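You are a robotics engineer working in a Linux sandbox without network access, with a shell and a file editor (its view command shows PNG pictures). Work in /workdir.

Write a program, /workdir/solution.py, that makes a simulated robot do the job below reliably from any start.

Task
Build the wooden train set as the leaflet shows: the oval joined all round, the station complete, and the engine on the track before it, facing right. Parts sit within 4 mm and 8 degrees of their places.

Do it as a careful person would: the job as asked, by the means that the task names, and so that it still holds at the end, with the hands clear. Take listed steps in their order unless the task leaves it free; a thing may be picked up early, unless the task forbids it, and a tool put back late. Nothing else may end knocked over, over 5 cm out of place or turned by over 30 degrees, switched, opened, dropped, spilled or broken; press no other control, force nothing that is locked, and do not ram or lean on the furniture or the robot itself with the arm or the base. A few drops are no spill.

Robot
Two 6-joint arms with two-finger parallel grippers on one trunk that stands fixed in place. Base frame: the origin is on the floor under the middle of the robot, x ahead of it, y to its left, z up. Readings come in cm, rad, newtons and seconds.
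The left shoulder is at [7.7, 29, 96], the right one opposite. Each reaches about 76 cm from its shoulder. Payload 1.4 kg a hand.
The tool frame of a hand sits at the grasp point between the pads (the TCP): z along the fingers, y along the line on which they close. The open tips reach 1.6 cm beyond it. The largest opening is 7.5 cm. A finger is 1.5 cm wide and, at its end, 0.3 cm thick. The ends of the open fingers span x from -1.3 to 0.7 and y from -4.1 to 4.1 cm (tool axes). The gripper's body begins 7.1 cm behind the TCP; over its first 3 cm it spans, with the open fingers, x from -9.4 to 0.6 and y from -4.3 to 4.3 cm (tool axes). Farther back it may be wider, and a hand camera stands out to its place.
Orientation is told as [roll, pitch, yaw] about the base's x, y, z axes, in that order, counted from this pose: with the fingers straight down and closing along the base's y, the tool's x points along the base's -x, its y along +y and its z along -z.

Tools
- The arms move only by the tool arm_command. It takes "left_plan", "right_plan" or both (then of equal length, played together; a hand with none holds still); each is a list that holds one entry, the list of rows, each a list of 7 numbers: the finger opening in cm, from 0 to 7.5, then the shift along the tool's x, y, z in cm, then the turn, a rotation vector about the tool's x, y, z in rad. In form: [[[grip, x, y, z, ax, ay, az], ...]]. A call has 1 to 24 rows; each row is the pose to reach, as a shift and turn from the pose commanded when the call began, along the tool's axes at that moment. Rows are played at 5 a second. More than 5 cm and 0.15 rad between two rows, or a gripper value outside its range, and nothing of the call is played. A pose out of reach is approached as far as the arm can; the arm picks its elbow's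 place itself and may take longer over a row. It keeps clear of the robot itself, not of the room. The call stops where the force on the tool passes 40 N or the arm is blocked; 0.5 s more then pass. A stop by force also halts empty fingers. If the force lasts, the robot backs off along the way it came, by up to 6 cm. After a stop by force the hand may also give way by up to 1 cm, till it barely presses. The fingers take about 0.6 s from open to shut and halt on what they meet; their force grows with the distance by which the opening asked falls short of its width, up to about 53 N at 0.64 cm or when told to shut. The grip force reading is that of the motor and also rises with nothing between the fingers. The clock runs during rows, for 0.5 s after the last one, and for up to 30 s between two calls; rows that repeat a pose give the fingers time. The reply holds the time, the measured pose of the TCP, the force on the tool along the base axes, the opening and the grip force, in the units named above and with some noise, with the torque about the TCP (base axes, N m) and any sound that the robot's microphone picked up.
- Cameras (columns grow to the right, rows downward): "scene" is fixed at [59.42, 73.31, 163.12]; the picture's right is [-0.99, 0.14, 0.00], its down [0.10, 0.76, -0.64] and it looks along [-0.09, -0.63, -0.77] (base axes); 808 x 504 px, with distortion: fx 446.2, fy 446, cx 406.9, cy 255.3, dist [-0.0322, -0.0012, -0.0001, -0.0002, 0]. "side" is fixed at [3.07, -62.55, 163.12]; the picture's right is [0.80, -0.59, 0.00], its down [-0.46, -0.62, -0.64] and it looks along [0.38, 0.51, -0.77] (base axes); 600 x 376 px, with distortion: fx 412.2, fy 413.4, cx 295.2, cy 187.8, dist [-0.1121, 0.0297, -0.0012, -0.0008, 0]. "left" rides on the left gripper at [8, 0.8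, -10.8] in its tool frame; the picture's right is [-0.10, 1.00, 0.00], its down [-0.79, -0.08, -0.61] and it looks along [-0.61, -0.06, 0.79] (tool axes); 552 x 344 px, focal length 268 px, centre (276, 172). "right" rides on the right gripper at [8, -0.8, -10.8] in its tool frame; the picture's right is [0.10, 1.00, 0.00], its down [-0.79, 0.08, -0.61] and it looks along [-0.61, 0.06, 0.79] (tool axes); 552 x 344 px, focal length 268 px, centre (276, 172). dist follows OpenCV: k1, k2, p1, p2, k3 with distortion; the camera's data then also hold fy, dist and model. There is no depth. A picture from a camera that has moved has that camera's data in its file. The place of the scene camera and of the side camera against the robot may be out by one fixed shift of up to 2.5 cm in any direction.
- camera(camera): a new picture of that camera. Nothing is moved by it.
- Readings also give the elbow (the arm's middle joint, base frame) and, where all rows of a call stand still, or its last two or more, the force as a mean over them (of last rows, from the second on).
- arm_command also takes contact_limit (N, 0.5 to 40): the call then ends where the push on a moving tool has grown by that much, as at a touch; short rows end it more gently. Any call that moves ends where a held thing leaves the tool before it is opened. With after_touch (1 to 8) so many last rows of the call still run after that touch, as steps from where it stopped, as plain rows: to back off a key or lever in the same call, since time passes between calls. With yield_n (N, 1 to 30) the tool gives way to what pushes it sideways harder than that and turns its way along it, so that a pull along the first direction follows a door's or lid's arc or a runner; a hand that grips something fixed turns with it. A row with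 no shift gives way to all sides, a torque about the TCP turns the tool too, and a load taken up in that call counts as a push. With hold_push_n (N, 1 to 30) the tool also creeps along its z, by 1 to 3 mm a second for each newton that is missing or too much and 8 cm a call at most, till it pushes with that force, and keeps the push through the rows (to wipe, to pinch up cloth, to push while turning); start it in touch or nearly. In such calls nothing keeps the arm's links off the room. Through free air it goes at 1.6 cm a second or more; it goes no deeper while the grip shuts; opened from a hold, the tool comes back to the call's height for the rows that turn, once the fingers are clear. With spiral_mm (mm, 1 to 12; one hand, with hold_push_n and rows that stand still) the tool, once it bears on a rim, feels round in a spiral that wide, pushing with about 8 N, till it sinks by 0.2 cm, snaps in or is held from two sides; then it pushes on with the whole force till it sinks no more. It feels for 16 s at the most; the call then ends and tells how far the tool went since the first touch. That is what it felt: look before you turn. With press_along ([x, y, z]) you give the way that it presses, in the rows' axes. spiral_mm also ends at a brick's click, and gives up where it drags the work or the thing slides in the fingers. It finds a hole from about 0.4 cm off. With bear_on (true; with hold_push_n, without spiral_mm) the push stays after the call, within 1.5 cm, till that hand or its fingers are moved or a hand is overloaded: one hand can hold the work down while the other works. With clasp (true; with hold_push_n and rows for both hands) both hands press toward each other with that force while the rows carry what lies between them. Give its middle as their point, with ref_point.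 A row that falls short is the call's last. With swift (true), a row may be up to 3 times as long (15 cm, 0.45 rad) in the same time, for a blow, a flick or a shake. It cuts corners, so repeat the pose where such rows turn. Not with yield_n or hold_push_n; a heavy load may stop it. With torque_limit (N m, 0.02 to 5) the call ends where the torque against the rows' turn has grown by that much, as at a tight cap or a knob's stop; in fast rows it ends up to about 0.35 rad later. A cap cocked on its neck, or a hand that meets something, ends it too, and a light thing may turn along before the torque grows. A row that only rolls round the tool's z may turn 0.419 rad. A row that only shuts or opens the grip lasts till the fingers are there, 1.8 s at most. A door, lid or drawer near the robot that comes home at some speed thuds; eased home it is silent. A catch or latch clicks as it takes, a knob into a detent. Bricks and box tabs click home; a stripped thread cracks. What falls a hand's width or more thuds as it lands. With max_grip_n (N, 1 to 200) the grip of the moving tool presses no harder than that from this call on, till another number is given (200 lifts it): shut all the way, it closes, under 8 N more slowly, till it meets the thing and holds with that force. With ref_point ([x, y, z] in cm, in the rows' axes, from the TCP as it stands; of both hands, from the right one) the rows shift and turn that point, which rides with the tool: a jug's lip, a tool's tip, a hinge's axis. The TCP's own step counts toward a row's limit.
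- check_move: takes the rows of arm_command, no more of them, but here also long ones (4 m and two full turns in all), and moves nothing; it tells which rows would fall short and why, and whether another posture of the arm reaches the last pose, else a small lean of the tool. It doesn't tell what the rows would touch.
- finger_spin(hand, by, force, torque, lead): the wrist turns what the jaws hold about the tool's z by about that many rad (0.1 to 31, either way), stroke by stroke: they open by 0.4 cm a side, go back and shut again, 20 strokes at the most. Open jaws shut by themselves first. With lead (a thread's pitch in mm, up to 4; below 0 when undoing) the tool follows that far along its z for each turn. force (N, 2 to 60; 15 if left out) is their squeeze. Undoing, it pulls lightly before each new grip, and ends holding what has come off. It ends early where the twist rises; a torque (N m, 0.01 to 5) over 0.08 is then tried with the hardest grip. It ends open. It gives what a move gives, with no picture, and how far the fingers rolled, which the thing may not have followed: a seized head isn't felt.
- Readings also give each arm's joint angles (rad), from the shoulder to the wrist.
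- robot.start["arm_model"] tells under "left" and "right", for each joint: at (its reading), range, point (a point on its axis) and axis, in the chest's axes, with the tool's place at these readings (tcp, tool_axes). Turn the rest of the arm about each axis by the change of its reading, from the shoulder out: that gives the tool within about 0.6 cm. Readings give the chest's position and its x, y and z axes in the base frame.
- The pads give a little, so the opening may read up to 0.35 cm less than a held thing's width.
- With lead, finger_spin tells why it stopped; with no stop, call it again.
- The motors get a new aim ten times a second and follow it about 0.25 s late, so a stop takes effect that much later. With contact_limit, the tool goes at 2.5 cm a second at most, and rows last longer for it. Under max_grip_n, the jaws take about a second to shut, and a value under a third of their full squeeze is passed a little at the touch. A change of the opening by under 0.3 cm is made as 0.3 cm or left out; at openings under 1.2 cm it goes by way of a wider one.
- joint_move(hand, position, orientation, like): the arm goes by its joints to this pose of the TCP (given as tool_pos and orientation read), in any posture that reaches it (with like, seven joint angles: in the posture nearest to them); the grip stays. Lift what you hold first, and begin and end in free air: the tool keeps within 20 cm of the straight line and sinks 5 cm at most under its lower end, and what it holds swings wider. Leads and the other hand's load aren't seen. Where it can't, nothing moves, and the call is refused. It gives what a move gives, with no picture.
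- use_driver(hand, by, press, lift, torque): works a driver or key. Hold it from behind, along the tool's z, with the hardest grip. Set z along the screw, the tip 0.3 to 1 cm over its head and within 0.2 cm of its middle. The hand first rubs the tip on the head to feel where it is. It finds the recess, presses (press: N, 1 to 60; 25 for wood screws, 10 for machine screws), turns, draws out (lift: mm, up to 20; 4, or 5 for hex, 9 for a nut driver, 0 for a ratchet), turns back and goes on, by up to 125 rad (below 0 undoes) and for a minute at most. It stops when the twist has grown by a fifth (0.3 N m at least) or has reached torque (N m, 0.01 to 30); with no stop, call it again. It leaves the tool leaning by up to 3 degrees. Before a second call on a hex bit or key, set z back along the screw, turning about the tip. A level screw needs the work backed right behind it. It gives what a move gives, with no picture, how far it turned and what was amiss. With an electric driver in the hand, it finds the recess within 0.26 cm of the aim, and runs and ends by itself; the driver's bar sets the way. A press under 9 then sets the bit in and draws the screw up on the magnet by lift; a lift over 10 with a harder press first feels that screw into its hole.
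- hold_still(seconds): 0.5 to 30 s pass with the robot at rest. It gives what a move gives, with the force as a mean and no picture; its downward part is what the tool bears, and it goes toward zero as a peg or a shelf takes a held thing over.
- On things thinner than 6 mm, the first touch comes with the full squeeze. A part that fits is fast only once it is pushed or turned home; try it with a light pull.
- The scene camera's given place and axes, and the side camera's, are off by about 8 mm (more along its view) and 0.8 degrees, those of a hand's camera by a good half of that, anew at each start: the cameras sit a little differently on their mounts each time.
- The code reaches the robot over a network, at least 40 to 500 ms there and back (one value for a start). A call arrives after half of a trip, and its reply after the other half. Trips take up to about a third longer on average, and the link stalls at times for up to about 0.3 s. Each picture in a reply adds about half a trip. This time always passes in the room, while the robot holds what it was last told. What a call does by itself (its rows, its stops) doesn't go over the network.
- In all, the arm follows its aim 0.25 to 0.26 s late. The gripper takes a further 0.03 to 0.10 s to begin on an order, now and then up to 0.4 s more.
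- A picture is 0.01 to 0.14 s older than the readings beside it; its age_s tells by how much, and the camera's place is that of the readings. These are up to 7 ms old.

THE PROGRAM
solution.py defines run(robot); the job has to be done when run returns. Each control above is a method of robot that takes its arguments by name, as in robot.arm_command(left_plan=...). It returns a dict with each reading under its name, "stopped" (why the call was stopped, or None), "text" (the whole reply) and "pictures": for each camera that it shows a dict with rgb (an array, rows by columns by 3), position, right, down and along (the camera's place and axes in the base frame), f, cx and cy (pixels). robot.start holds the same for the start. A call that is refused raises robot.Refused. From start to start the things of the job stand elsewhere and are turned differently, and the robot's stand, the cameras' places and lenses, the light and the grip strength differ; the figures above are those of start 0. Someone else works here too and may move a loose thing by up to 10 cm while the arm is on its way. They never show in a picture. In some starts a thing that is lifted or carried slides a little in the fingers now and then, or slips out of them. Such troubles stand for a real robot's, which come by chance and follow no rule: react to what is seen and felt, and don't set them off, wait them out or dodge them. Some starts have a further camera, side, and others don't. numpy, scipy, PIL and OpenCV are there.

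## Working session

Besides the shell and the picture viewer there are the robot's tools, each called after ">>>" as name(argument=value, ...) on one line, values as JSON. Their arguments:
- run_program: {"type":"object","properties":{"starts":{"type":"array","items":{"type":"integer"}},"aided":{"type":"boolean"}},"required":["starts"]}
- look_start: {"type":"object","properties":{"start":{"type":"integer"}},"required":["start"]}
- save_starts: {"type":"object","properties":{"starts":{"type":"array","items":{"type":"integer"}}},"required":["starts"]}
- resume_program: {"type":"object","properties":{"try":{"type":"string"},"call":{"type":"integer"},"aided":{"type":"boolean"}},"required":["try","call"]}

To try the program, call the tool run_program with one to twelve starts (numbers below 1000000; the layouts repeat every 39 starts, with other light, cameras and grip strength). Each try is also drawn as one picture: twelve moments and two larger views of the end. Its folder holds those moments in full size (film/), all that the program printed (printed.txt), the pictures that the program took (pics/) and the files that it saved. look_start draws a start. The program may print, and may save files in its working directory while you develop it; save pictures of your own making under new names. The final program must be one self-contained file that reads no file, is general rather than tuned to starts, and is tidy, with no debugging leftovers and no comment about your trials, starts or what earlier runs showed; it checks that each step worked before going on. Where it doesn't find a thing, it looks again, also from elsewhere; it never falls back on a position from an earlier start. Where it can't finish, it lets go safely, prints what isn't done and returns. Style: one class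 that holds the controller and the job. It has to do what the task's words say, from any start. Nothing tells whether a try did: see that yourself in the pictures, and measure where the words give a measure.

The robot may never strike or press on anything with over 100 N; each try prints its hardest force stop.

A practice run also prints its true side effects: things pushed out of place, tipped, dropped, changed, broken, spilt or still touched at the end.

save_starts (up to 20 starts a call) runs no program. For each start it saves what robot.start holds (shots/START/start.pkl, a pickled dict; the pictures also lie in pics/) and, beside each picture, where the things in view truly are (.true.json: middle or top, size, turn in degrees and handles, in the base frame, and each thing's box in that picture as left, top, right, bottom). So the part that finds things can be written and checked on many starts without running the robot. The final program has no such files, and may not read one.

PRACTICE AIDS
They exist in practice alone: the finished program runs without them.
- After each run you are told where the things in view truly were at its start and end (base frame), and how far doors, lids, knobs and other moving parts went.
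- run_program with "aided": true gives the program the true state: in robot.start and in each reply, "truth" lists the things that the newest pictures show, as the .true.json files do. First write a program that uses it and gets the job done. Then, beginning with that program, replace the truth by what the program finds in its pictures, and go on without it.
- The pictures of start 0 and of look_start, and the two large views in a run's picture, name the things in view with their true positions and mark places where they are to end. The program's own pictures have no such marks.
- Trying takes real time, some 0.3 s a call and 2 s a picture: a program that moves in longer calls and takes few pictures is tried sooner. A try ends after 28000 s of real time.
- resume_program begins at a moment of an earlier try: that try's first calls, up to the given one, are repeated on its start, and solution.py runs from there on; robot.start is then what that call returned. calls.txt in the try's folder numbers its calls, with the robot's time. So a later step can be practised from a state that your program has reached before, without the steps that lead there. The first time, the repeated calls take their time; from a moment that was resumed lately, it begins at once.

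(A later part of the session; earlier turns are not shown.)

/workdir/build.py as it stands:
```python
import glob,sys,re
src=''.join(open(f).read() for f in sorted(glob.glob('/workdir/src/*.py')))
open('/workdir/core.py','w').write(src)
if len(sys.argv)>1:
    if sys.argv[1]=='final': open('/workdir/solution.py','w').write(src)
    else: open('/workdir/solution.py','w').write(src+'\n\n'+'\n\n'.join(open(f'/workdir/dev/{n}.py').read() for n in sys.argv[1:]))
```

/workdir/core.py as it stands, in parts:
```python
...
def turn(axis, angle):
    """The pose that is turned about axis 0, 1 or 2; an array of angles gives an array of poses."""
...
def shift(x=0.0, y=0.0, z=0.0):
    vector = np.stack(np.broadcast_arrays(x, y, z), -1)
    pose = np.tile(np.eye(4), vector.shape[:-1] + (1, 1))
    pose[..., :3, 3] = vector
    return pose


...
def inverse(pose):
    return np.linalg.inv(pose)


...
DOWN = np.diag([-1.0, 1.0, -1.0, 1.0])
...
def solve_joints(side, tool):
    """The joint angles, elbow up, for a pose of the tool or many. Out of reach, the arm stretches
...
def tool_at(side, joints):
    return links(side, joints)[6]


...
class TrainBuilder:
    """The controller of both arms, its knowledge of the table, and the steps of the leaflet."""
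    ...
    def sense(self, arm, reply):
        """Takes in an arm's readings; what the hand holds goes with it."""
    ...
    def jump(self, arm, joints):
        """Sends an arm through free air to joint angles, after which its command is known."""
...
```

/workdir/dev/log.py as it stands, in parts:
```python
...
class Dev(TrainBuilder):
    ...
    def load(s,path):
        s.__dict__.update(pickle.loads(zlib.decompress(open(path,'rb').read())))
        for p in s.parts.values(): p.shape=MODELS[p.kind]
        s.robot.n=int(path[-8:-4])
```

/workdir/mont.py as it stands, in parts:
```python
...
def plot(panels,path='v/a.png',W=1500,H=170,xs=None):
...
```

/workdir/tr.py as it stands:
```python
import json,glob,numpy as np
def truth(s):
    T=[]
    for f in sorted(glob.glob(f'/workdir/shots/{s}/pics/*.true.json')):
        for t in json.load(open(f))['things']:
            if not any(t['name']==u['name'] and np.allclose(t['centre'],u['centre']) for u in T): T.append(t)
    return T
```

View /workdir/v/b.png

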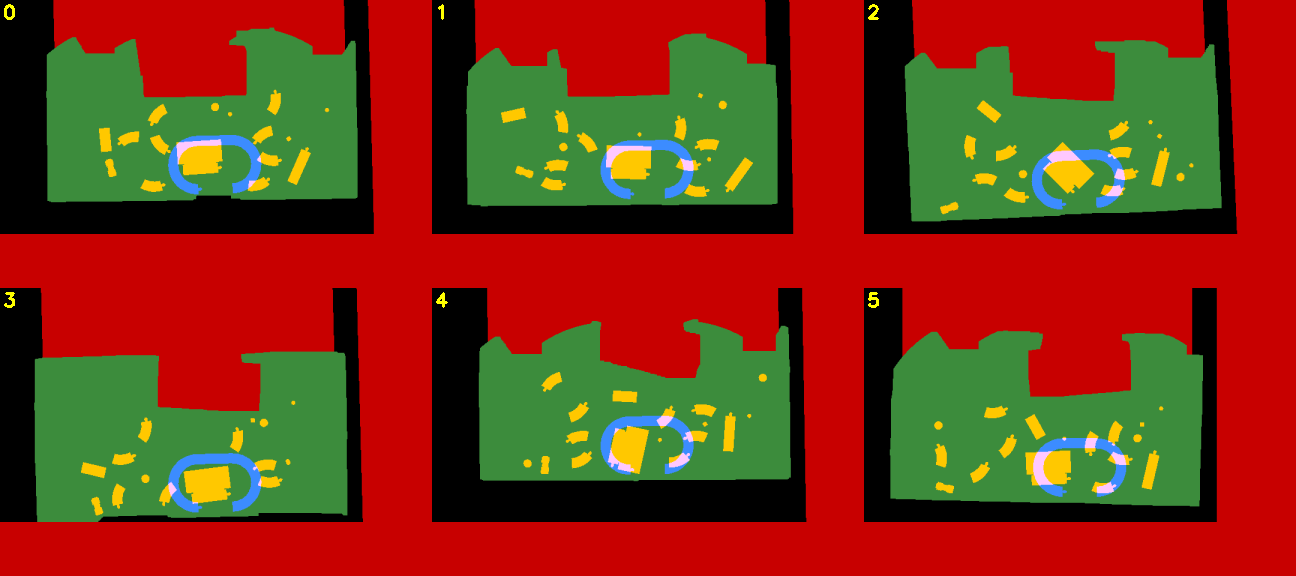

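>>> run_program(starts=[0])

```text
start 0: the program ran to its end; ended at 169 s after 140 calls; force stops 0; side effects: none; picture: runs/010_start0/film.png
truly, at the start (base frame, cm): toy station middle [43.5, 6.0, 74.9], turned -87.0 degrees; curved track middle [66.3, -25.6, 74.6], turned -13.0 degrees; curved track middle [52.5, -20.3, 74.6], turned 123.0 degrees; curved track middle [42.2, -23.0, 74.6], turned -105.0 degrees; curved track middle [32.0, -18.5, 74.6], turned -75.0 degrees; straight track middle [39.8, -35.7, 74.6], turned -25.0 degrees; curved track middle [61.3, 23.5, 74.6], turned 136.0 degrees; curved track middle [48.9, 22.3, 74.6], turned -140.0 degrees; curved track middle [51.6, 35.6, 74.6], turned 107.0 degrees; curved track middle [31.8, 25.7, 74.6], turned -96.0 degrees; toy engine middle [39.5, 43.1, 76.6], turned 15.0 degrees; roof post middle [61.4, -6.8, 77.0], turned -131.0 degrees; roof post middle [62.7, -47.3, 77.0], turned 2.0 degrees; toy signal middle [50.8, -31.1, 77.5], turned -53.0 degrees; toy tree middle [80.4, 44.9, 77.3], turned -61.0 degrees; toy tree middle [64.5, -0.6, 77.3], turned -82.0 degrees
truly, at the end (base frame, cm): toy station middle [43.5, 6.0, 74.9], turned -87.0 degrees; curved track middle [53.5, -9.4, 74.6], turned 26.0 degrees; curved track middle [46.1, -10.2, 74.6], turned -19.0 degrees; curved track middle [42.2, -23.0, 74.6], turned -105.0 degrees; curved track middle [40.4, -5.5, 74.6], turned -65.0 degrees; straight track middle [39.8, -35.7, 74.6], turned -25.0 degrees; curved track middle [61.3, 23.5, 74.6], turned 136.0 degrees; curved track middle [48.9, 22.3, 74.6], turned -140.0 degrees; curved track middle [51.6, 35.6, 74.6], turned 107.0 degrees; curved track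 middle [31.8, 25.7, 74.6], turned -96.0 degrees; toy engine middle [39.5, 43.1, 76.6], turned 15.0 degrees; roof post middle [61.4, -6.8, 77.0], turned -131.0 degrees; roof post middle [62.7, -47.3, 77.0], turned 2.0 degrees; toy tree middle [80.4, 44.9, 77.3], turned -61.0 degrees; toy tree middle [64.5, -0.6, 77.3], turned -82.0 degrees; station roof middle [51.2, 45.2, 75.3], turned 5.0 degrees

  [81] hover curve d=[ 1.3  1.6 13.6]mm rot=[-0.3 -0.3  0. ] q=0.83 lead=[ 2.  1.  3. -5.  4.  4.]
  [83] hover curve d=[-0.8 -1.1 11.9]mm rot=[-0.9 -0.2 -0.3] q=0.80 lead=[  0. -12.   0.   0.   2.  -1.]
  [85] hover curve d=[ 1.6  0.6 18.5]mm rot=[-0.4 -0.8  0.2] q=0.78 lead=[ 0. -6. -7.  6. -3. -2.]
  [87] hover curve d=[-1.2  0.3 12.5]mm rot=[-0.7  0.2 -0.3] q=0.82 lead=[-2.  2. -1.  2. -3. -0.]
  [88] down curve d=[-0.1 -0.5 11.2]mm rot=[-0.6 -0.   0.1] q=0.82 lead=[  2.  13.  18. -27.  10.  -2.]
  [90] home curve d=[-1.3  0.2  9.4]mm rot=[ 1.9  2.9 -0.6] q=0.87 lead=[  4.  32.  24. -34.   6.   3.]
  [94] hover curve d=[-2.2 -1.2 13.7]mm rot=[-0.7  0.3  0.3] q=0.88 lead=[ 2.  7.  3. -9.  7. -0.]
  [96] hover curve d=[ 1.9  0.5 15.3]mm rot=[-0.5 -0.6  0.1] q=0.84 lead=[  2. -11.  -1.  -7.   4.   6.]
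  [98] hover curve d=[-2.3 -0.4 15.5]mm rot=[-0.5  0.1 -0.3] q=0.89 lead=[ 2. -5. -2.  5. -4. -1.]
  [100] hover curve d=[ 1.5  0.6 15.1]mm rot=[-0.5 -0.6 -0. ] q=0.87 lead=[ 2. 10. -8.  0.  3. -4.]
  [101] down curve d=[-3.1 -2.   1.8]mm rot=[-0.8  0.3  0.1] q=0.87 lead=[ 3.  7. -5. -0.  4. -2.]
  [103] home curve d=[0.3 0.9 0.1]mm rot=[-0.2 -0.2 -0.1] q=0.78 lead=[ 2. 13. -5. -7. -4.  3.]
  [106] after curve d=[ 0.4  0.8 -0. ]mm rot=[ 0.  -0.1 -0. ] q=0.95 lead=[  2.  -3. -12.  11.   0.   3.]
[106 t=129] plan 3.285344073895382 right [ 67.02 -24.73]
[121 t=148] picked 3.92
  [121] inhand curve d=[-0.9  0.3 -2.7]mm rot=[0.6 0.1 0.4] q=0.91 lead=[ 1. -8. -2. -2.  1. -2.]
  [128] hover curve d=[-3.  -2.1 12.1]mm rot=[-0.6  0.5  0.2] q=0.87 lead=[ 2. 10.  0. -9.  4.  1.]
  [130] hover curve d=[ 0.3  0.9 15.8]mm rot=[ 0.1 -0.1  0. ] q=0.86 lead=[ 1. -8. -6. -8. -6.  2.]
  [132] hover curve d=[-1.6 -1.2 12.8]mm rot=[-0.4 -0.1 -0. ] q=0.87 lead=[ 1. 10. -6.  1.  3. -3.]
  [134] hover curve d=[-1.8 -0.4 12.9]mm rot=[-0.4  0.4  0.2] q=0.86 lead=[ 1.  6. -4. -1. -3. -1.]
  [135] down curve d=[-0.6 -0.3  4.4]mm rot=[-0.2  0.2 -0.3] q=0.86 lead=[ 2.  5.  8. -8.  5.  0.]
  [137] home curve d=[-1.   0.1  0.8]mm rot=[-0.  -0.1  0.4] q=0.77 lead=[ 4. 18. -2. -9. -1. -3.]
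  [140] after curve d=[-0.9  0.5  0.2]mm rot=[ 0.  -0.1  0.4] q=0.95 lead=[  1. -11.   2.  -3.  -1.  -3.]
Traceback (most recent call last):
  File "solution.py", line 1375, in run
    pl=min(plans,key=lambda p:p.cost);b.say('plan',pl.cost,pl.arm.name,pl.part.pose[:2,3])
                                                           ^^^^^^
AttributeError: 'types.SimpleNamespace' object has no attribute 'arm'
```

```bash
cd /workdir && head -40 runs/010_start0/printed.txt; ls runs/010_start0 | tr '\n' ' ' | cut -c1-900
```

```text
[28 t=44] edge [27.2  0. ] 1.5000000000000002
[28 t=44] plan 1.3743532173588062 right [ 32.71 -17.64]
[41 t=63] picked 3.98
  [41] inhand curve d=[0.1 0.  0.3]mm rot=[-0.2  0.2 -1. ] q=0.83 lead=[ 3. -5. -2.  4. -1. -2.]
  [47] hover curve d=[ 1.   0.2 13.6]mm rot=[-0.4 -0.  -0.2] q=0.87 lead=[-2.  2.  4. -9. -0. -0.]
  [49] hover curve d=[ 0.1 -0.7 13.5]mm rot=[-0.1 -0.1 -0.1] q=0.88 lead=[ -0. -11.   4.  -5.  -4.  -4.]
  [51] hover curve d=[ 1.   0.1 16.7]mm rot=[ 0.2 -0.1 -0.1] q=0.87 lead=[-0. -9. -6.  3. -7. -5.]
  [53] hover curve d=[-2.4 -1.6 12. ]mm rot=[0.  0.4 0. ] q=0.89 lead=[ 1.  9. -5.  2. -7. -4.]
  [54] down curve d=[1.2 1.3 5.9]mm rot=[0.5 0.1 0. ] q=0.89 lead=[-0.  6. -3. -4. -4. -4.]
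  [56] home curve d=[-0.5 -0.7 -0.2]mm rot=[0.2 0.1 0.2] q=0.88 lead=[  1.  12.   6. -10.   4.  -1.]
  [59] after curve d=[-0.8 -0.9 -0. ]mm rot=[ 0.1 -0.1  0. ] q=0.96 lead=[-1. -8. -2.  5.  1. -1.]
[59 t=79] plan 1.141389160349854 right [ 54.07 -19.7 ]
[74 t=101] picked 3.86
  [74] inhand curve d=[-1.1  2.  -3.4]mm rot=[-0.3  0.4  1. ] q=0.94 lead=[ 1. -9. -5.  1. -1.  4.]
  [81] hover curve d=[ 1.3  1.6 13.6]mm rot=[-0.3 -0.3  0. ] q=0.83 lead=[ 2.  1.  3. -5.  4.  4.]
  [83] hover curve d=[-0.8 -1.1 11.9]mm rot=[-0.9 -0.2 -0.3] q=0.80 lead=[  0. -12.   0.   0.   2.  -1.]
  [85] hover curve d=[ 1.6  0.6 18.5]mm rot=[-0.4 -0.8  0.2] q=0.78 lead=[ 0. -6. -7.  6. -3. -2.]
  [87] hover curve d=[-1.2  0.3 12.5]mm rot=[-0.7  0.2 -0.3] q=0.82 lead=[-2.  2. -1.  2. -3. -0.]
  [88] down curve d=[-0.1 -0.5 11.2]mm rot=[-0.6 -0.   0.1] q=0.82 lead=[  2.  13.  18. -27.  10.  -2.]
  [90] home curve d=[-1.3  0.2  9.4]mm rot=[ 1.9  2.9 -0.6] q=0.87 lead=[  4.  32.  24. -34.   6.   3.]
  [94] hover curve d=[-2.2 -1.2 13.7]mm rot=[-0.7  0.3  0.3] q=0.88 lead=[ 2.  7.  3. -9.  7. -0.]
  [96] hover curve d=[ 1.9  0.5 15.3]mm rot=[-0.5 -0.6  0.1] q=0.84 lead=[  2. -11.  -1.  -7.   4.   6.]
  [98] hover curve d=[-2.3 -0.4 15.5]mm rot=[-0.5  0.1 -0.3] q=0.89 lead=[ 2. -5. -2.  5. -4. -1.]
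  [100] hover curve d=[ 1.5  0.6 15.1]mm rot=[-0.5 -0.6 -0. ] q=0.87 lead=[ 2. 10. -8.  0.  3. -4.]
  [101] down curve d=[-3.1 -2.   1.8]mm rot=[-0.8  0.3  0.1] q=0.87 lead=[ 3.  7. -5. -0.  4. -2.]
  [103] home curve d=[0.3 0.9 0.1]mm rot=[-0.2 -0.2 -0.1] q=0.78 lead=[ 2. 13. -5. -7. -4.  3.]
  [106] after curve d=[ 0.4  0.8 -0. ]mm rot=[ 0.  -0.1 -0. ] q=0.95 lead=[  2.  -3. -12.  11.   0.   3.]
[106 t=129] plan 3.285344073895382 right [ 67.02 -24.73]
[121 t=148] picked 3.92
  [121] inhand curve d=[-0.9  0.3 -2.7]mm rot=[0.6 0.1 0.4] q=0.91 lead=[ 1. -8. -2. -2.  1. -2.]
  [128] hover curve d=[-3.  -2.1 12.1]mm rot=[-0.6  0.5  0.2] q=0.87 lead=[ 2. 10.  0. -9.  4.  1.]
  [130] hover curve d=[ 0.3  0.9 15.8]mm rot=[ 0.1 -0.1  0. ] q=0.86 lead=[ 1. -8. -6. -8. -6.  2.]
  [132] hover curve d=[-1.6 -1.2 12.8]mm rot=[-0.4 -0.1 -0. ] q=0.87 lead=[ 1. 10. -6.  1.  3. -3.]
  [134] hover curve d=[-1.8 -0.4 12.9]mm rot=[-0.4  0.4  0.2] q=0.86 lead=[ 1.  6. -4. -1. -3. -1.]
  [135] down curve d=[-0.6 -0.3  4.4]mm rot=[-0.2  0.2 -0.3] q=0.86 lead=[ 2.  5.  8. -8.  5.  0.]
  [137] home curve d=[-1.   0.1  0.8]mm rot=[-0.  -0.1  0.4] q=0.77 lead=[ 4. 18. -2. -9. -1. -3.]
  [140] after curve d=[-0.9  0.5  0.2]mm rot=[ 0.  -0.1  0.4] q=0.95 lead=[  1. -11.   2.  -3.  -1.  -3.]
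Traceback (most recent call last):
  File "solution.py", line 1375, in run
    pl=min(plans,key=lambda p:p.cost);b.say('plan',pl.cost,pl.arm.name,pl.part.pose[:2,3])
L0005.jpg L0007.jpg L0009.jpg L0011.jpg L0013.jpg L0015.jpg L0018.jpg L0020.jpg L0022.jpg L0024.jpg L0026.jpg L0028.jpg L0030.jpg L0032.jpg L0039.jpg L0041.jpg L0043.jpg L0045.jpg L0047.jpg L0049.jpg L0051.jpg L0053.jpg L0056.jpg L0059.jpg L0062.jpg L0064.jpg L0072.jpg L0074.jpg L0077.jpg L0079.jpg L0081.jpg L0083.jpg L0085.jpg L0087.jpg L0090.jpg L0092.jpg L0094.jpg L0096.jpg L0098.jpg L0100.jpg L0103.jpg L0106.jpg L0109.jpg L0111.jpg L0119.jpg L0121.jpg L0124.jpg L0126.jpg L0128.jpg L0130.jpg L0132.jpg L0134.jpg L0137.jpg L0140.jpg S0028.pkl S0059.pkl S0106.pkl S0140.pkl calls.pkl calls.txt film film.png pics printed.txt solution.py 
```

View /workdir/runs/010_start0/film.png

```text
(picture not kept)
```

```bash
cd /workdir && cat > dev/e2.py <<'EOF'
def run(robot):
    b=TrainBuilder(robot);arm=b.arms[1];b.sense(arm,robot.start)
    rng=np.random.default_rng(0);out={}
    q0=solve_joints(-1,shift(42,-12,11)@turn(2,.5)@turn(1,-.2)@DOWN)
    b.jump(arm,q0)
    def raw(aims):
        steps=inverse(tool_at(arm.side,arm.aim))@tool_at(arm.side,np.array(aims))
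        plan=np.c_[np.full(len(aims),7.5),steps[:,:3,3],Rotation.from_matrix(steps[:,:3,:3]).as_rotvec()]
        b.sense(arm,robot.arm_command(right_plan=[plan.tolist()]));arm.aim=aims[-1]
        return np.r_[arm.aim-q0,arm.joints-q0]*1000
    # staircase
    x=np.r_[np.arange(0,40,2),np.arange(40,-30,-2),np.arange(-30,20,2)]*1e-3
    out['stair']=np.array([raw([q0+v*np.array([1,1,-1,1,1,1])]) for v in x])
    # slow ramps to random targets
    out['ramp']=np.array([raw(list(np.linspace(arm.aim,q0+rng.uniform(-.03,.03,6),9)[1:])) for _ in range(30)])
    # fast
    out['step']=np.array([raw([q0+rng.uniform(-.03,.03,6)]) for _ in range(30)])
    # dither
    D=np.array([.004,.011,.008,.008,.007,.006])
    for name,amps in (('d1',[3,-2.7,2.4,-2.1,1.8,-1.5,1.2,-.9,.6,0]),('d2',np.repeat([1.6,-1.4,1.2,-1,.8,-.6,0],2))):
        L=[]
        for _ in range(20):
            t=q0+rng.uniform(-.01,.01,6);L.append(raw([t+a*D for a in amps]))
        out[name]=np.array(L)
    pickle.dump(out,open('out.pkl','wb'))
EOF
python3 build.py rec e2
```

```text
(no output)
```

>>> run_program(starts=[0,1])

```text
start 0: the program crashed; ended at 159 s after 142 calls; force stops 0; side effects: none; picture: runs/011_start0/film.png
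truly, at the start (base frame, cm): toy station middle [43.5, 6.0, 74.9], turned -87.0 degrees; curved track middle [66.3, -25.6, 74.6], turned -13.0 degrees; curved track middle [52.5, -20.3, 74.6], turned 123.0 degrees; curved track middle [42.2, -23.0, 74.6], turned -105.0 degrees; curved track middle [32.0, -18.5, 74.6], turned -75.0 degrees; straight track middle [39.8, -35.7, 74.6], turned -25.0 degrees; curved track middle [61.3, 23.5, 74.6], turned 136.0 degrees; curved track middle [48.9, 22.3, 74.6], turned -140.0 degrees; curved track middle [51.6, 35.6, 74.6], turned 107.0 degrees; curved track middle [31.8, 25.7, 74.6], turned -96.0 degrees; toy engine middle [39.5, 43.1, 76.6], turned 15.0 degrees; roof post middle [61.4, -6.8, 77.0], turned -131.0 degrees; roof post middle [62.7, -47.3, 77.0], turned 2.0 degrees; toy signal middle [50.8, -31.1, 77.5], turned -53.0 degrees; toy tree middle [80.4, 44.9, 77.3], turned -61.0 degrees; toy tree middle [64.5, -0.6, 77.3], turned -82.0 degrees
truly, at the end (base frame, cm): toy station middle [43.5, 6.0, 74.9], turned -87.0 degrees; curved track middle [66.3, -25.6, 74.6], turned -13.0 degrees; curved track middle [52.5, -20.3, 74.6], turned 123.0 degrees; curved track middle [42.2, -23.0, 74.6], turned -105.0 degrees; curved track middle [32.0, -18.5, 74.6], turned -75.0 degrees; straight track middle [39.8, -35.7, 74.6], turned -25.0 degrees; curved track middle [61.3, 23.5, 74.6], turned 136.0 degrees; curved track middle [48.9, 22.3, 74.6], turned -140.0 degrees; curved track middle [51.6, 35.6, 74.6], turned 107.0 degrees; curved track middle [31.8, 25.7, 74.6], turned -96.0 degrees; toy engine middle [39.5, 43.1, 76.6], turned 15.0 degrees; roof post middle [61.4, -6.8, 77.0], turned -131.0 degrees; roof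 post middle [62.7, -47.3, 77.0], turned 2.0 degrees; toy signal middle [50.8, -31.1, 77.5], turned -53.0 degrees; toy tree middle [80.4, 44.9, 77.3], turned -61.0 degrees; toy tree middle [64.5, -0.6, 77.3], turned -82.0 degrees
Traceback (most recent call last):
  File "solution.py", line 1359, in run
    t=q0+rng.uniform(-.01,.01,6);L.append(raw([t+a*D for a in amps]))
                                          ~~~^^^^^^^^^^^^^^^^^^^^^^^
  File "solution.py", line 1345, in raw
    b.sense(arm,robot.arm_command(right_plan=[plan.tolist()]));arm.aim=aims[-1]
                ~~~~~~~~~~~~~~~~~^^^^^^^^^^^^^^^^^^^^^^^^^^^^
Refused: row 2 steps farther than a row can; nothing moved

start 1: the program crashed; ended at 163 s after 142 calls; force stops 0; side effects: none; picture: runs/011_start1/film.png
truly, at the start (base frame, cm): toy station middle [43.5, 7.3, 74.9], turned -91.0 degrees; curved track middle [57.8, -14.4, 74.6], turned -3.0 degrees; curved track middle [50.7, -25.3, 74.6], turned 91.0 degrees; curved track middle [42.3, -17.7, 74.6], turned -98.0 degrees; curved track middle [31.4, -21.1, 74.6], turned -98.0 degrees; straight track middle [37.5, -38.1, 74.6], turned 144.0 degrees; curved track middle [60.7, 35.1, 74.6], turned 12.0 degrees; curved track middle [52.0, 24.7, 74.6], turned 40.0 degrees; curved track middle [42.3, 37.4, 74.6], turned 92.0 degrees; curved track middle [34.5, 38.6, 74.6], turned -101.0 degrees; toy engine middle [39.7, 50.6, 76.6], turned -111.0 degrees; roof post middle [55.2, 2.7, 77.0], turned 38.0 degrees; roof post middle [44.6, -26.2, 77.0], turned -5.0 degrees; toy signal middle [71.1, -22.7, 77.5], turned -124.0 degrees; toy tree middle [50.1, 34.4, 77.3], turned -11.0 degrees; toy tree middle [67.1, -32.0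, 77.3], turned 50.0 degrees
truly, at the end (base frame, cm): toy station middle [43.5, 7.3, 74.9], turned -91.0 degrees; curved track middle [57.8, -14.4, 74.6], turned -3.0 degrees; curved track middle [50.7, -25.3, 74.6], turned 91.0 degrees; curved track middle [42.3, -17.7, 74.6], turned -98.0 degrees; curved track middle [31.4, -21.1, 74.6], turned -98.0 degrees; straight track middle [37.5, -38.1, 74.6], turned 144.0 degrees; curved track middle [60.7, 35.1, 74.6], turned 12.0 degrees; curved track middle [52.0, 24.7, 74.6], turned 40.0 degrees; curved track middle [42.3, 37.4, 74.6], turned 92.0 degrees; curved track middle [34.5, 38.6, 74.6], turned -101.0 degrees; toy engine middle [39.7, 50.6, 76.6], turned -111.0 degrees; roof post middle [55.2, 2.7, 77.0], turned 38.0 degrees; roof post middle [44.6, -26.2, 77.0], turned -5.0 degrees; toy signal middle [71.1, -22.7, 77.5], turned -124.0 degrees; toy tree middle [50.1, 34.4, 77.3], turned -11.0 degrees; toy tree middle [67.1, -32.0, 77.3], turned 50.0 degrees
Traceback (most recent call last):
  File "solution.py", line 1359, in run
    t=q0+rng.uniform(-.01,.01,6);L.append(raw([t+a*D for a in amps]))
                                          ~~~^^^^^^^^^^^^^^^^^^^^^^^
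  File "solution.py", line 1345, in raw
    b.sense(arm,robot.arm_command(right_plan=[plan.tolist()]));arm.aim=aims[-1]
                ~~~~~~~~~~~~~~~~~^^^^^^^^^^^^^^^^^^^^^^^^^^^^
Refused: row 2 steps farther than a row can; nothing moved
```

```bash
cd /workdir && sed -i 's/\[3,-2.7,2.4,-2.1,1.8,-1.5,1.2,-.9,.6,0\]/[2.2,-2,1.8,-1.6,1.4,-1.2,1,-.8,.6,0]/; s/        out\[name\]=np.array(L)/        out[name]=np.array(L);pickle.dump(out,open("out.pkl","wb"))/' dev/e2.py && python3 build.py rec e2
```

```text
(no output)
```

>>> run_program(starts=[1])

```text
start 1: the program ran to its end; ended at 283 s after 181 calls; force stops 0; side effects: none; picture: runs/012_start1/film.png
truly, at the start (base frame, cm): toy station middle [43.5, 7.3, 74.9], turned -91.0 degrees; curved track middle [57.8, -14.4, 74.6], turned -3.0 degrees; curved track middle [50.7, -25.3, 74.6], turned 91.0 degrees; curved track middle [42.3, -17.7, 74.6], turned -98.0 degrees; curved track middle [31.4, -21.1, 74.6], turned -98.0 degrees; straight track middle [37.5, -38.1, 74.6], turned 144.0 degrees; curved track middle [60.7, 35.1, 74.6], turned 12.0 degrees; curved track middle [52.0, 24.7, 74.6], turned 40.0 degrees; curved track middle [42.3, 37.4, 74.6], turned 92.0 degrees; curved track middle [34.5, 38.6, 74.6], turned -101.0 degrees; toy engine middle [39.7, 50.6, 76.6], turned -111.0 degrees; roof post middle [55.2, 2.7, 77.0], turned 38.0 degrees; roof post middle [44.6, -26.2, 77.0], turned -5.0 degrees; toy signal middle [71.1, -22.7, 77.5], turned -124.0 degrees; toy tree middle [50.1, 34.4, 77.3], turned -11.0 degrees; toy tree middle [67.1, -32.0, 77.3], turned 50.0 degrees
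truly, at the end (base frame, cm): toy station middle [43.5, 7.3, 74.9], turned -91.0 degrees; curved track middle [57.8, -14.4, 74.6], turned -3.0 degrees; curved track middle [50.7, -25.3, 74.6], turned 91.0 degrees; curved track middle [42.3, -17.7, 74.6], turned -98.0 degrees; curved track middle [31.4, -21.1, 74.6], turned -98.0 degrees; straight track middle [37.5, -38.1, 74.6], turned 144.0 degrees; curved track middle [60.7, 35.1, 74.6], turned 12.0 degrees; curved track middle [52.0, 24.7, 74.6], turned 40.0 degrees; curved track middle [42.3, 37.4, 74.6], turned 92.0 degrees; curved track middle [34.5, 38.6, 74.6], turned -101.0 degrees; toy engine middle [39.7, 50.6, 76.6], turned -111.0 degrees; roof post middle [55.2, 2.7, 77.0], turned 38.0 degrees; roof post middle [44.6, -26.2, 77.0], turned -5.0 degrees; toy signal middle [71.1, -22.7, 77.5], turned -124.0 degrees; toy tree middle [50.1, 34.4, 77.3], turned -11.0 degrees; toy tree middle [67.1, -32.0, 77.3], turned 50.0 degrees
```

```bash
cd /workdir && cat > an5.py <<'EOF'
from dv import *
o=pickle.load(open('runs/012_start1/out.pkl','rb'))
S=o['stair'];plot([[S[:,j]-S[:,6+j]] for j in range(6)],H=130,W=1300)
for n in ('ramp','step'):
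    A=o[n];d=np.diff(A[:,6:],axis=0);lead=(A[:,:6]-A[:,6:])[1:]
    for j in range(6):
        p,m=lead[d[:,j]>3,j],lead[d[:,j]<-3,j];print(n,j+1,'up %.1f+-%.1f  down %.1f+-%.1f'%(p.mean(),p.std(),m.mean(),m.std()))
for n in ('d1','d2'):
    A=o[n];lead=A[:,:6]-A[:,6:];print(n,lead.mean(0),lead.std(0))
EOF
python3 an5.py
```

```text
ramp 1 up 1.7+-1.8  down -3.8+-2.8
ramp 2 up 5.3+-2.8  down -5.3+-2.5
ramp 3 up -2.4+-3.7  down -2.8+-2.7
ramp 4 up 3.3+-3.3  down 0.5+-3.2
ramp 5 up 2.2+-2.7  down -2.5+-2.4
ramp 6 up 2.7+-2.2  down -4.2+-2.6
step 1 up 0.7+-2.6  down -5.2+-2.4
step 2 up 5.7+-3.9  down -7.0+-3.3
step 3 up 0.5+-5.7  down -7.1+-6.2
step 4 up 8.0+-4.8  down 0.1+-4.7
step 5 up 2.1+-2.1  down -3.1+-2.5
step 6 up 2.5+-3.3  down -5.0+-2.6
d1 [-2.147 -3.422  0.709 -1.265 -0.328 -1.358] [2.221 3.782 5.103 4.104 1.281 2.073]
d2 [-2.577 -1.742 -2.027  4.553 -0.661 -1.203] [1.784 4.234 6.056 3.995 1.772 2.133]
```

View /workdir/v/a.png

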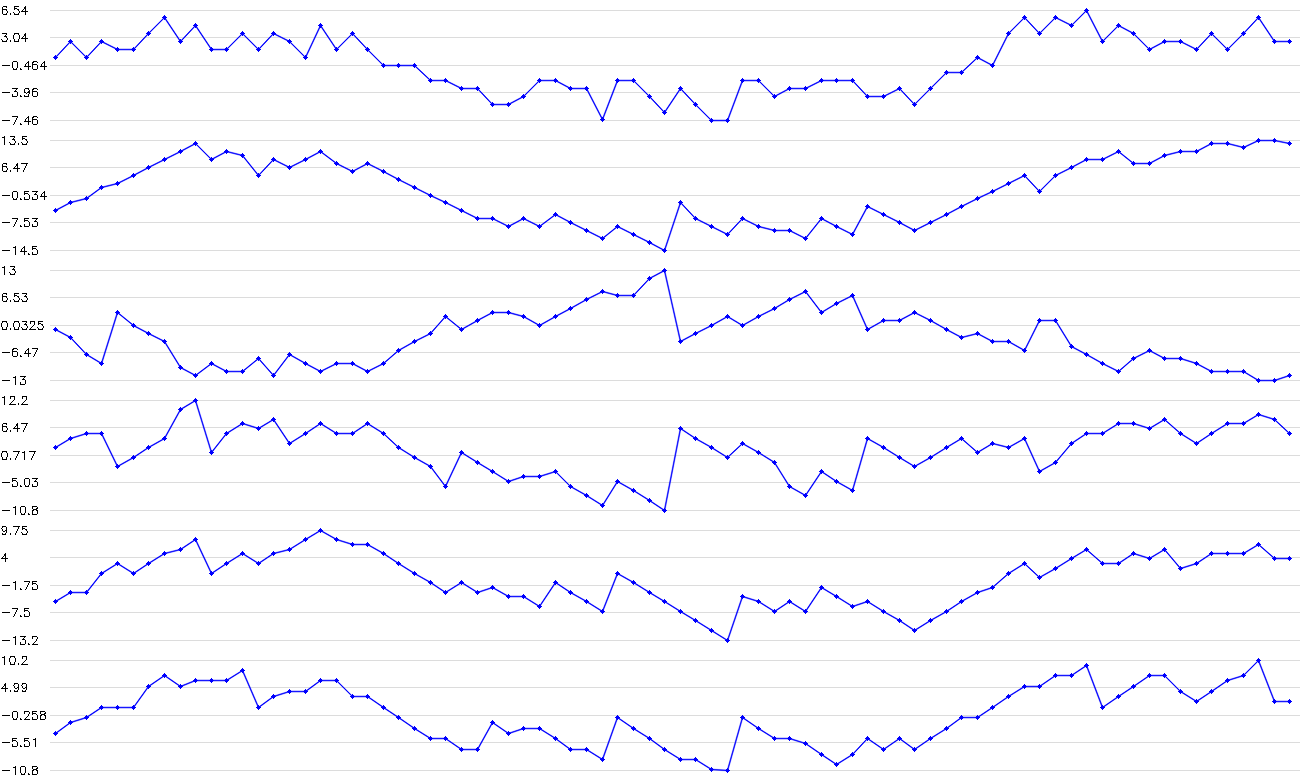

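```bash
cd /workdir && cat > dev/e2.py <<'EOF'
def run(robot):
    b=TrainBuilder(robot);arm=b.arms[1];b.sense(arm,robot.start)
    rng=np.random.default_rng(0);out={}
    q0=solve_joints(-1,shift(42,-12,11)@turn(2,.5)@turn(1,-.2)@DOWN)
    b.jump(arm,q0)
    def raw(aims):
        steps=inverse(tool_at(arm.side,arm.aim))@tool_at(arm.side,np.array(aims))
        plan=np.c_[np.full(len(aims),7.5),steps[:,:3,3],Rotation.from_matrix(steps[:,:3,:3]).as_rotvec()]
        b.sense(arm,robot.arm_command(right_plan=[plan.tolist()]));arm.aim=aims[-1]
    for name in ('step','pulse','pulse2','j2'):
        L=[]
        for i in range(50 if name!='j2' else 24):
            q=arm.joints.copy();A=np.zeros(6)
            if name=='j2': A[1]=rng.uniform(.012,.03)*(1 if i%2 else -1)
            else: A[3:]=rng.uniform(.002,.016 if name=='step' else .022,3)*-np.sign(q-q0+rng.normal(0,.01,6))[3:]
            if name=='step': raw([q,q+A])
            if name=='pulse': raw([q,q+A,q+.2*A])
            if name=='pulse2': raw([q,q+A,q-.3*A,q+.2*A])
            if name=='j2': raw(list(np.linspace(q,q+A,4)))
            L.append(np.r_[A,arm.joints-q]*1000)
        out[name]=np.array(L);pickle.dump(out,open("out.pkl","wb"))
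EOF
python3 build.py rec e2
```

```text
(no output)
```

>>> run_program(starts=[1])

```text
start 1: the program ran to its end; ended at 223 s after 175 calls; force stops 0; side effects: none; picture: runs/013_start1/film.png
truly, at the start (base frame, cm): toy station middle [43.5, 7.3, 74.9], turned -91.0 degrees; curved track middle [57.8, -14.4, 74.6], turned -3.0 degrees; curved track middle [50.7, -25.3, 74.6], turned 91.0 degrees; curved track middle [42.3, -17.7, 74.6], turned -98.0 degrees; curved track middle [31.4, -21.1, 74.6], turned -98.0 degrees; straight track middle [37.5, -38.1, 74.6], turned 144.0 degrees; curved track middle [60.7, 35.1, 74.6], turned 12.0 degrees; curved track middle [52.0, 24.7, 74.6], turned 40.0 degrees; curved track middle [42.3, 37.4, 74.6], turned 92.0 degrees; curved track middle [34.5, 38.6, 74.6], turned -101.0 degrees; toy engine middle [39.7, 50.6, 76.6], turned -111.0 degrees; roof post middle [55.2, 2.7, 77.0], turned 38.0 degrees; roof post middle [44.6, -26.2, 77.0], turned -5.0 degrees; toy signal middle [71.1, -22.7, 77.5], turned -124.0 degrees; toy tree middle [50.1, 34.4, 77.3], turned -11.0 degrees; toy tree middle [67.1, -32.0, 77.3], turned 50.0 degrees
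truly, at the end (base frame, cm): toy station middle [43.5, 7.3, 74.9], turned -91.0 degrees; curved track middle [57.8, -14.4, 74.6], turned -3.0 degrees; curved track middle [50.7, -25.3, 74.6], turned 91.0 degrees; curved track middle [42.3, -17.7, 74.6], turned -98.0 degrees; curved track middle [31.4, -21.1, 74.6], turned -98.0 degrees; straight track middle [37.5, -38.1, 74.6], turned 144.0 degrees; curved track middle [60.7, 35.1, 74.6], turned 12.0 degrees; curved track middle [52.0, 24.7, 74.6], turned 40.0 degrees; curved track middle [42.3, 37.4, 74.6], turned 92.0 degrees; curved track middle [34.5, 38.6, 74.6], turned -101.0 degrees; toy engine middle [39.7, 50.6, 76.6], turned -111.0 degrees; roof post middle [55.2, 2.7, 77.0], turned 38.0 degrees; roof post middle [44.6, -26.2, 77.0], turned -5.0 degrees; toy signal middle [71.1, -22.7, 77.5], turned -124.0 degrees; toy tree middle [50.1, 34.4, 77.3], turned -11.0 degrees; toy tree middle [67.1, -32.0, 77.3], turned 50.0 degrees
```

```bash
cd /workdir && cat > an5.py <<'EOF'
from dv import *
import glob
o=pickle.load(open(sorted(glob.glob('runs/*/out.pkl'))[-1],'rb'))
P=[];X=[]
for n in ('step','pulse','pulse2'):
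    A=o[n];print(n,'others moved rms',np.sqrt((A[:,6:9]**2).mean(0)))
    for j in (3,4): P.append([A[:,6+j]]);X.append(A[:,j])
    for j in (3,4,5):
        a=abs(A[:,j]);d=A[:,6+j]*np.sign(A[:,j])
        print('  j%d'%(j+1),['%d: %.1f+-%.1f'%(lo+2,d[(a>=lo)&(a<lo+4)].mean(),d[(a>=lo)&(a<lo+4)].std()) for lo in range(2,int(a.max()),4)])
plot(P,xs=X,H=150,W=700)
print(o['j2'][:,[1,6,7,8,9,10,11]].round(1))
EOF
python3 an5.py
```

```text
step others moved rms [1.738 1.03  2.891]
  j4 ['4: 1.8+-2.0', '8: 5.2+-3.4', '12: 8.5+-3.9', '16: 12.5+-4.1']
  j5 ['4: 2.8+-2.9', '8: 5.7+-2.2', '12: 10.0+-2.8', '16: 11.8+-1.3']
  j6 ['4: 2.4+-2.2', '8: 5.3+-2.9', '12: 8.1+-3.7', '16: 11.6+-2.8']
pulse others moved rms [1.934 1.095 3.314]
  j4 ['4: 0.7+-3.0', '8: 3.1+-3.5', '12: 5.9+-2.4', '16: 5.6+-3.8', '20: 5.8+-3.9']
  j5 ['4: 1.5+-1.2', '8: 1.9+-2.1', '12: 3.1+-1.6', '16: 4.1+-2.1', '20: 4.6+-2.9']
  j6 ['4: 0.4+-0.8', '8: 2.9+-0.9', '12: 2.5+-1.6', '16: 4.9+-2.1', '20: 8.0+-2.4']
pulse2 others moved rms [1.838 1.158 4.748]
  j4 ['4: -1.7+-2.4', '8: 0.0+-3.7', '12: -0.5+-3.0', '16: 0.6+-3.1', '20: 0.6+-2.1']
  j5 ['4: 1.5+-1.6', '8: 1.0+-1.9', '12: 1.2+-1.3', '16: 1.6+-1.9', '20: 2.6+-1.6']
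  j6 ['4: 0.0+-1.7', '8: 0.4+-2.1', '12: 2.4+-1.6', '16: 1.8+-2.2', '20: 2.3+-2.2']
[[-26.2   0.  -19.    0.   -3.   -1.   -2. ]
 [ 29.4   0.   22.    4.   -7.    0.    0. ]
 [-12.6   0.   -1.   -4.    1.    0.   -2. ]
 [ 26.6   0.   22.   -1.    0.    0.   -1. ]
 [-18.1   1.   -7.   -2.    2.    0.    1. ]
 [ 24.   -1.   16.    5.   -5.    0.    0. ]
 [-28.2  -2.  -23.    2.   -4.   -2.    0. ]
 [ 16.5   0.    7.    2.   -5.   -2.    0. ]
 [-29.9  -2.  -24.    5.   -7.   -2.    0. ]
 [ 12.7   2.    9.    0.    0.    0.   -1. ]
 [-14.1   2.  -11.    7.   -9.    0.    3. ]
 [ 20.7  -2.   11.    9.   -7.   -1.   -2. ]
 [-24.9   3.  -18.    0.   -1.    0.    0. ]
 [ 28.7   2.   21.    3.   -2.    0.    2. ]
 [-27.3   0.  -21.    2.   -2.    0.    0. ]
 [ 29.5   2.   23.    5.    0.   -2.    2. ]
 [-19.9   2.  -12.    2.    0.    0.    2. ]
 [ 19.3   0.   15.    3.   -3.   -2.    1. ]
 [-22.6   0.  -17.    2.   -2.   -2.   -1. ]
 [ 24.5   0.   19.    5.   -9.   -1.    1. ]
 [-28.3   0.  -14.   -3.   -2.   -2.    0. ]
 [ 22.7   0.   21.    0.   -3.   -2.    0. ]
 [-28.3  -2.  -17.    1.   -2.   -2.   -1. ]
 [ 19.5   2.    8.    6.   -5.   -1.    0. ]]
```

```bash
cd /workdir && python3 - <<'EOF'
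s=open('dev/e2.py').read()
i=s.index("    for name in (")
s=s[:i]+'''    np.set_printoptions(precision=1,suppress=True,linewidth=170)
    def show(tag):
        r=b.last;tp=np.array(r['right_tool_pos'])-[0,0,74]
        print(tag,((arm.aim-q0)*1000).round(),((arm.joints-q0)*1000).round(),(10*(tp-tool_at(-1,q0)[:3,3])).round(1),(10*(tp-tool_at(-1,arm.joints)[:3,3])).round(1))
    sense=b.sense
    def sn(a,r): b.last=r;sense(a,r)
    b.sense=sn
    for i in range(6): raw([q0]);show('same')
    b.sense(arm,robot.hold_still(seconds=5));show('hold')
    for j in (4,3,1):
        for v in (4,8,12,16,20,10,0,-10,-14,-18,0):
            A=np.zeros(6);A[j]=v*1e-3*(1.5 if j==1 else 1);raw([q0+A]);show('j%d'%(j+1))
        raw([arm.aim]);show('same');raw([arm.aim]);show('same')
'''
open('dev/e2.py','w').write(s)
EOF
python3 build.py rec e2
```

```text
(no output)
```

>>> resume_program(try="013_start1", call=1)

```text
start 1: the program ran to its end; ended at 46 s after 47 calls; force stops 0; side effects: none; picture: runs/014_start1/film.png
truly, at the start (base frame, cm): toy station middle [43.5, 7.3, 74.9], turned -91.0 degrees; curved track middle [57.8, -14.4, 74.6], turned -3.0 degrees; curved track middle [50.7, -25.3, 74.6], turned 91.0 degrees; curved track middle [42.3, -17.7, 74.6], turned -98.0 degrees; curved track middle [31.4, -21.1, 74.6], turned -98.0 degrees; straight track middle [37.5, -38.1, 74.6], turned 144.0 degrees; curved track middle [60.7, 35.1, 74.6], turned 12.0 degrees; curved track middle [52.0, 24.7, 74.6], turned 40.0 degrees; curved track middle [42.3, 37.4, 74.6], turned 92.0 degrees; curved track middle [34.5, 38.6, 74.6], turned -101.0 degrees; toy engine middle [39.7, 50.6, 76.6], turned -111.0 degrees; roof post middle [55.2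, 2.7, 77.0], turned 38.0 degrees; roof post middle [44.6, -26.2, 77.0], turned -5.0 degrees; toy signal middle [71.1, -22.7, 77.5], turned -124.0 degrees; toy tree middle [50.1, 34.4, 77.3], turned -11.0 degrees; toy tree middle [67.1, -32.0, 77.3], turned 50.0 degrees
truly, at the end (base frame, cm): toy station middle [43.5, 7.3, 74.9], turned -91.0 degrees; curved track middle [57.8, -14.4, 74.6], turned -3.0 degrees; curved track middle [50.7, -25.3, 74.6], turned 91.0 degrees; curved track middle [42.3, -17.7, 74.6], turned -98.0 degrees; curved track middle [31.4, -21.1, 74.6], turned -98.0 degrees; straight track middle [37.5, -38.1, 74.6], turned 144.0 degrees; curved track middle [60.7, 35.1, 74.6], turned 12.0 degrees; curved track middle [52.0, 24.7, 74.6], turned 40.0 degrees; curved track middle [42.3, 37.4, 74.6], turned 92.0 degrees; curved track middle [34.5, 38.6, 74.6], turned -101.0 degrees; toy engine middle [39.7, 50.6, 76.6], turned -111.0 degrees; roof post middle [55.2, 2.7, 77.0], turned 38.0 degrees; roof post middle [44.6, -26.2, 77.0], turned -5.0 degrees; toy signal middle [71.1, -22.7, 77.5], turned -124.0 degrees; toy tree middle [50.1, 34.4, 77.3], turned -11.0 degrees; toy tree middle [67.1, -32.0, 77.3], turned 50.0 degrees
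 0.] [ 1.  5. -1.  3. -2.  2.] [-1.3  0.4 -1.5] [-0.1 -0.1 -0. ]
same [0. 0. 0. 0. 0. 0.] [-1.  5. -1.  5. -4. -0.] [-1.  -0.2 -1. ] [0.4 0.  0.5]
same [0. 0. 0. 0. 0. 0.] [-1.  5. -1.  3. -4. -0.] [-1.  -0.2 -1. ] [-0.1 -0.2  0.5]
j4 [0. 0. 0. 4. 0. 0.] [-1.  3.  1.  1. -4. -0.] [-1.2 -0.4 -1.3] [-0.3 -0.4 -0.1]
j4 [0. 0. 0. 8. 0. 0.] [-2.  3.  4.  1. -4. -0.] [-1.8 -1.2 -1.9] [-0.2 -0.4  0. ]
j4 [ 0.  0.  0. 12.  0.  0.] [ 1.  1.  4. 13.  0.  2.] [-4.5 -1.3 -1.1] [-0.2  0.2  0.1]
j4 [ 0.  0.  0. 16.  0.  0.] [ 1. -1.  4. 12.  0. -0.] [-4.3 -1.5 -0.8] [-0.5 -0.2 -0.4]
j4 [ 0.  0.  0. 20.  0.  0.] [-1. -1.  6. 12.  0. -0.] [-4.2 -2.6 -1. ] [-0.1 -0.3 -0.1]
j4 [ 0.  0.  0. 10.  0.  0.] [ 1. -2.  4. 10. -2. -0.] [-3.4 -0.9 -0.1] [ 0.1 -0.1 -0.1]
j4 [0. 0. 0. 0. 0. 0.] [-2. -1.  4.  3.  0. -0.] [-1.8 -1.3 -0.7] [-0.5  0.1 -0.3]
j4 [  0.   0.   0. -10.   0.   0.] [-2. -1.  3. -4.  0. -0.] [ 0.2 -0.4 -0.1] [-0.3  0.1  0. ]
j4 [  0.   0.   0. -14.   0.   0.] [-1. -1.  1. -9.  0. -0.] [1.5 0.8 0.1] [-0.5  0.1 -0.3]
j4 [  0.   0.   0. -18.   0.   0.] [ -1.  -1.   1. -11.   0.  -0.] [1.8 1.1 0.1] [-0.6  0.2 -0.3]
j4 [0. 0. 0. 0. 0. 0.] [-1. -1. -1.  6. -2. -0.] [-0.7 -0.5  0.9] [ 0.1 -0.2  0.1]
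same [0. 0. 0. 0. 0. 0.] [-1. -1. -1.  6. -2. -0.] [-0.8 -0.2  0.8] [0.  0.1 0. ]
same [0. 0. 0. 0. 0. 0.] [-1. -1. -1.  6. -2. -0.] [-0.7 -0.2  0.8] [0.1 0.1 0. ]
j2 [0. 6. 0. 0. 0. 0.] [-1. -1.  1. -1. -2. -0.] [0.1 0.2 0.2] [ 0.   0.1 -0.1]
j2 [ 0. 12.  0.  0.  0.  0.] [ 1.  5. -1.  5. -2.  2.] [-1.2  0.  -1.2] [ 0.4 -0.3  0.3]
j2 [ 0. 18.  0.  0.  0.  0.] [-2. 17. -4.  6. -2. -0.] [-1.2 -1.1 -5. ] [0.4 0.1 0.4]
j2 [ 0. 24.  0.  0.  0.  0.] [-1. 22. -3.  1. -2. -0.] [-1.9 -0.4 -7.5] [-0.4  0.3  0. ]
j2 [ 0. 30.  0.  0.  0.  0.] [-2. 24. -1. -1. -2. -0.] [-1.5 -1.5 -8.8] [ 0.2 -0.3 -0.1]
j2 [ 0. 15.  0.  0.  0.  0.] [-1. 24.  1. -2.  0. -0.] [-2.6 -1.  -9.1] [-0.5  0.3  0.1]
j2 [0. 0. 0. 0. 0. 0.] [-1.  8. -1. -2.  0. -0.] [-0.2  0.3 -3.1] [-0.4  0.5 -0.5]
j2 [  0. -15.   0.   0.   0.   0.] [ 1. -2. -4.  5.  0. -0.] [0.1 0.7 2.2] [-0.1  0.   0.3]
j2 [  0. -21.   0.   0.   0.   0.] [ -2. -14.   1.  -1.   0.  -0.] [1.8 0.  5.5] [ 0.1 -0.1  0.2]
j2 [  0. -27.   0.   0.   0.   0.] [  1. -18.   1.   1.   0.  -0.] [1.3 1.1 6.9] [ 0.2 -0.   0.1]
j2 [0. 0. 0. 0. 0. 0.] [ 1. -6.  3. -6.  0.  2.] [1.  1.1 1.8] [ 0.2 -0.   0. ]
same [0. 0. 0. 0. 0. 0.] [ 1. -6.  3. -4.  0.  2.] [1.1 1.  2. ] [0.7 0.1 0.2]
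same [0. 0. 0. 0. 0. 0.] [ 1. -6.  3. -4.  0.  2.] [1.1 1.  2. ] [0.7 0.1 0.2]
```

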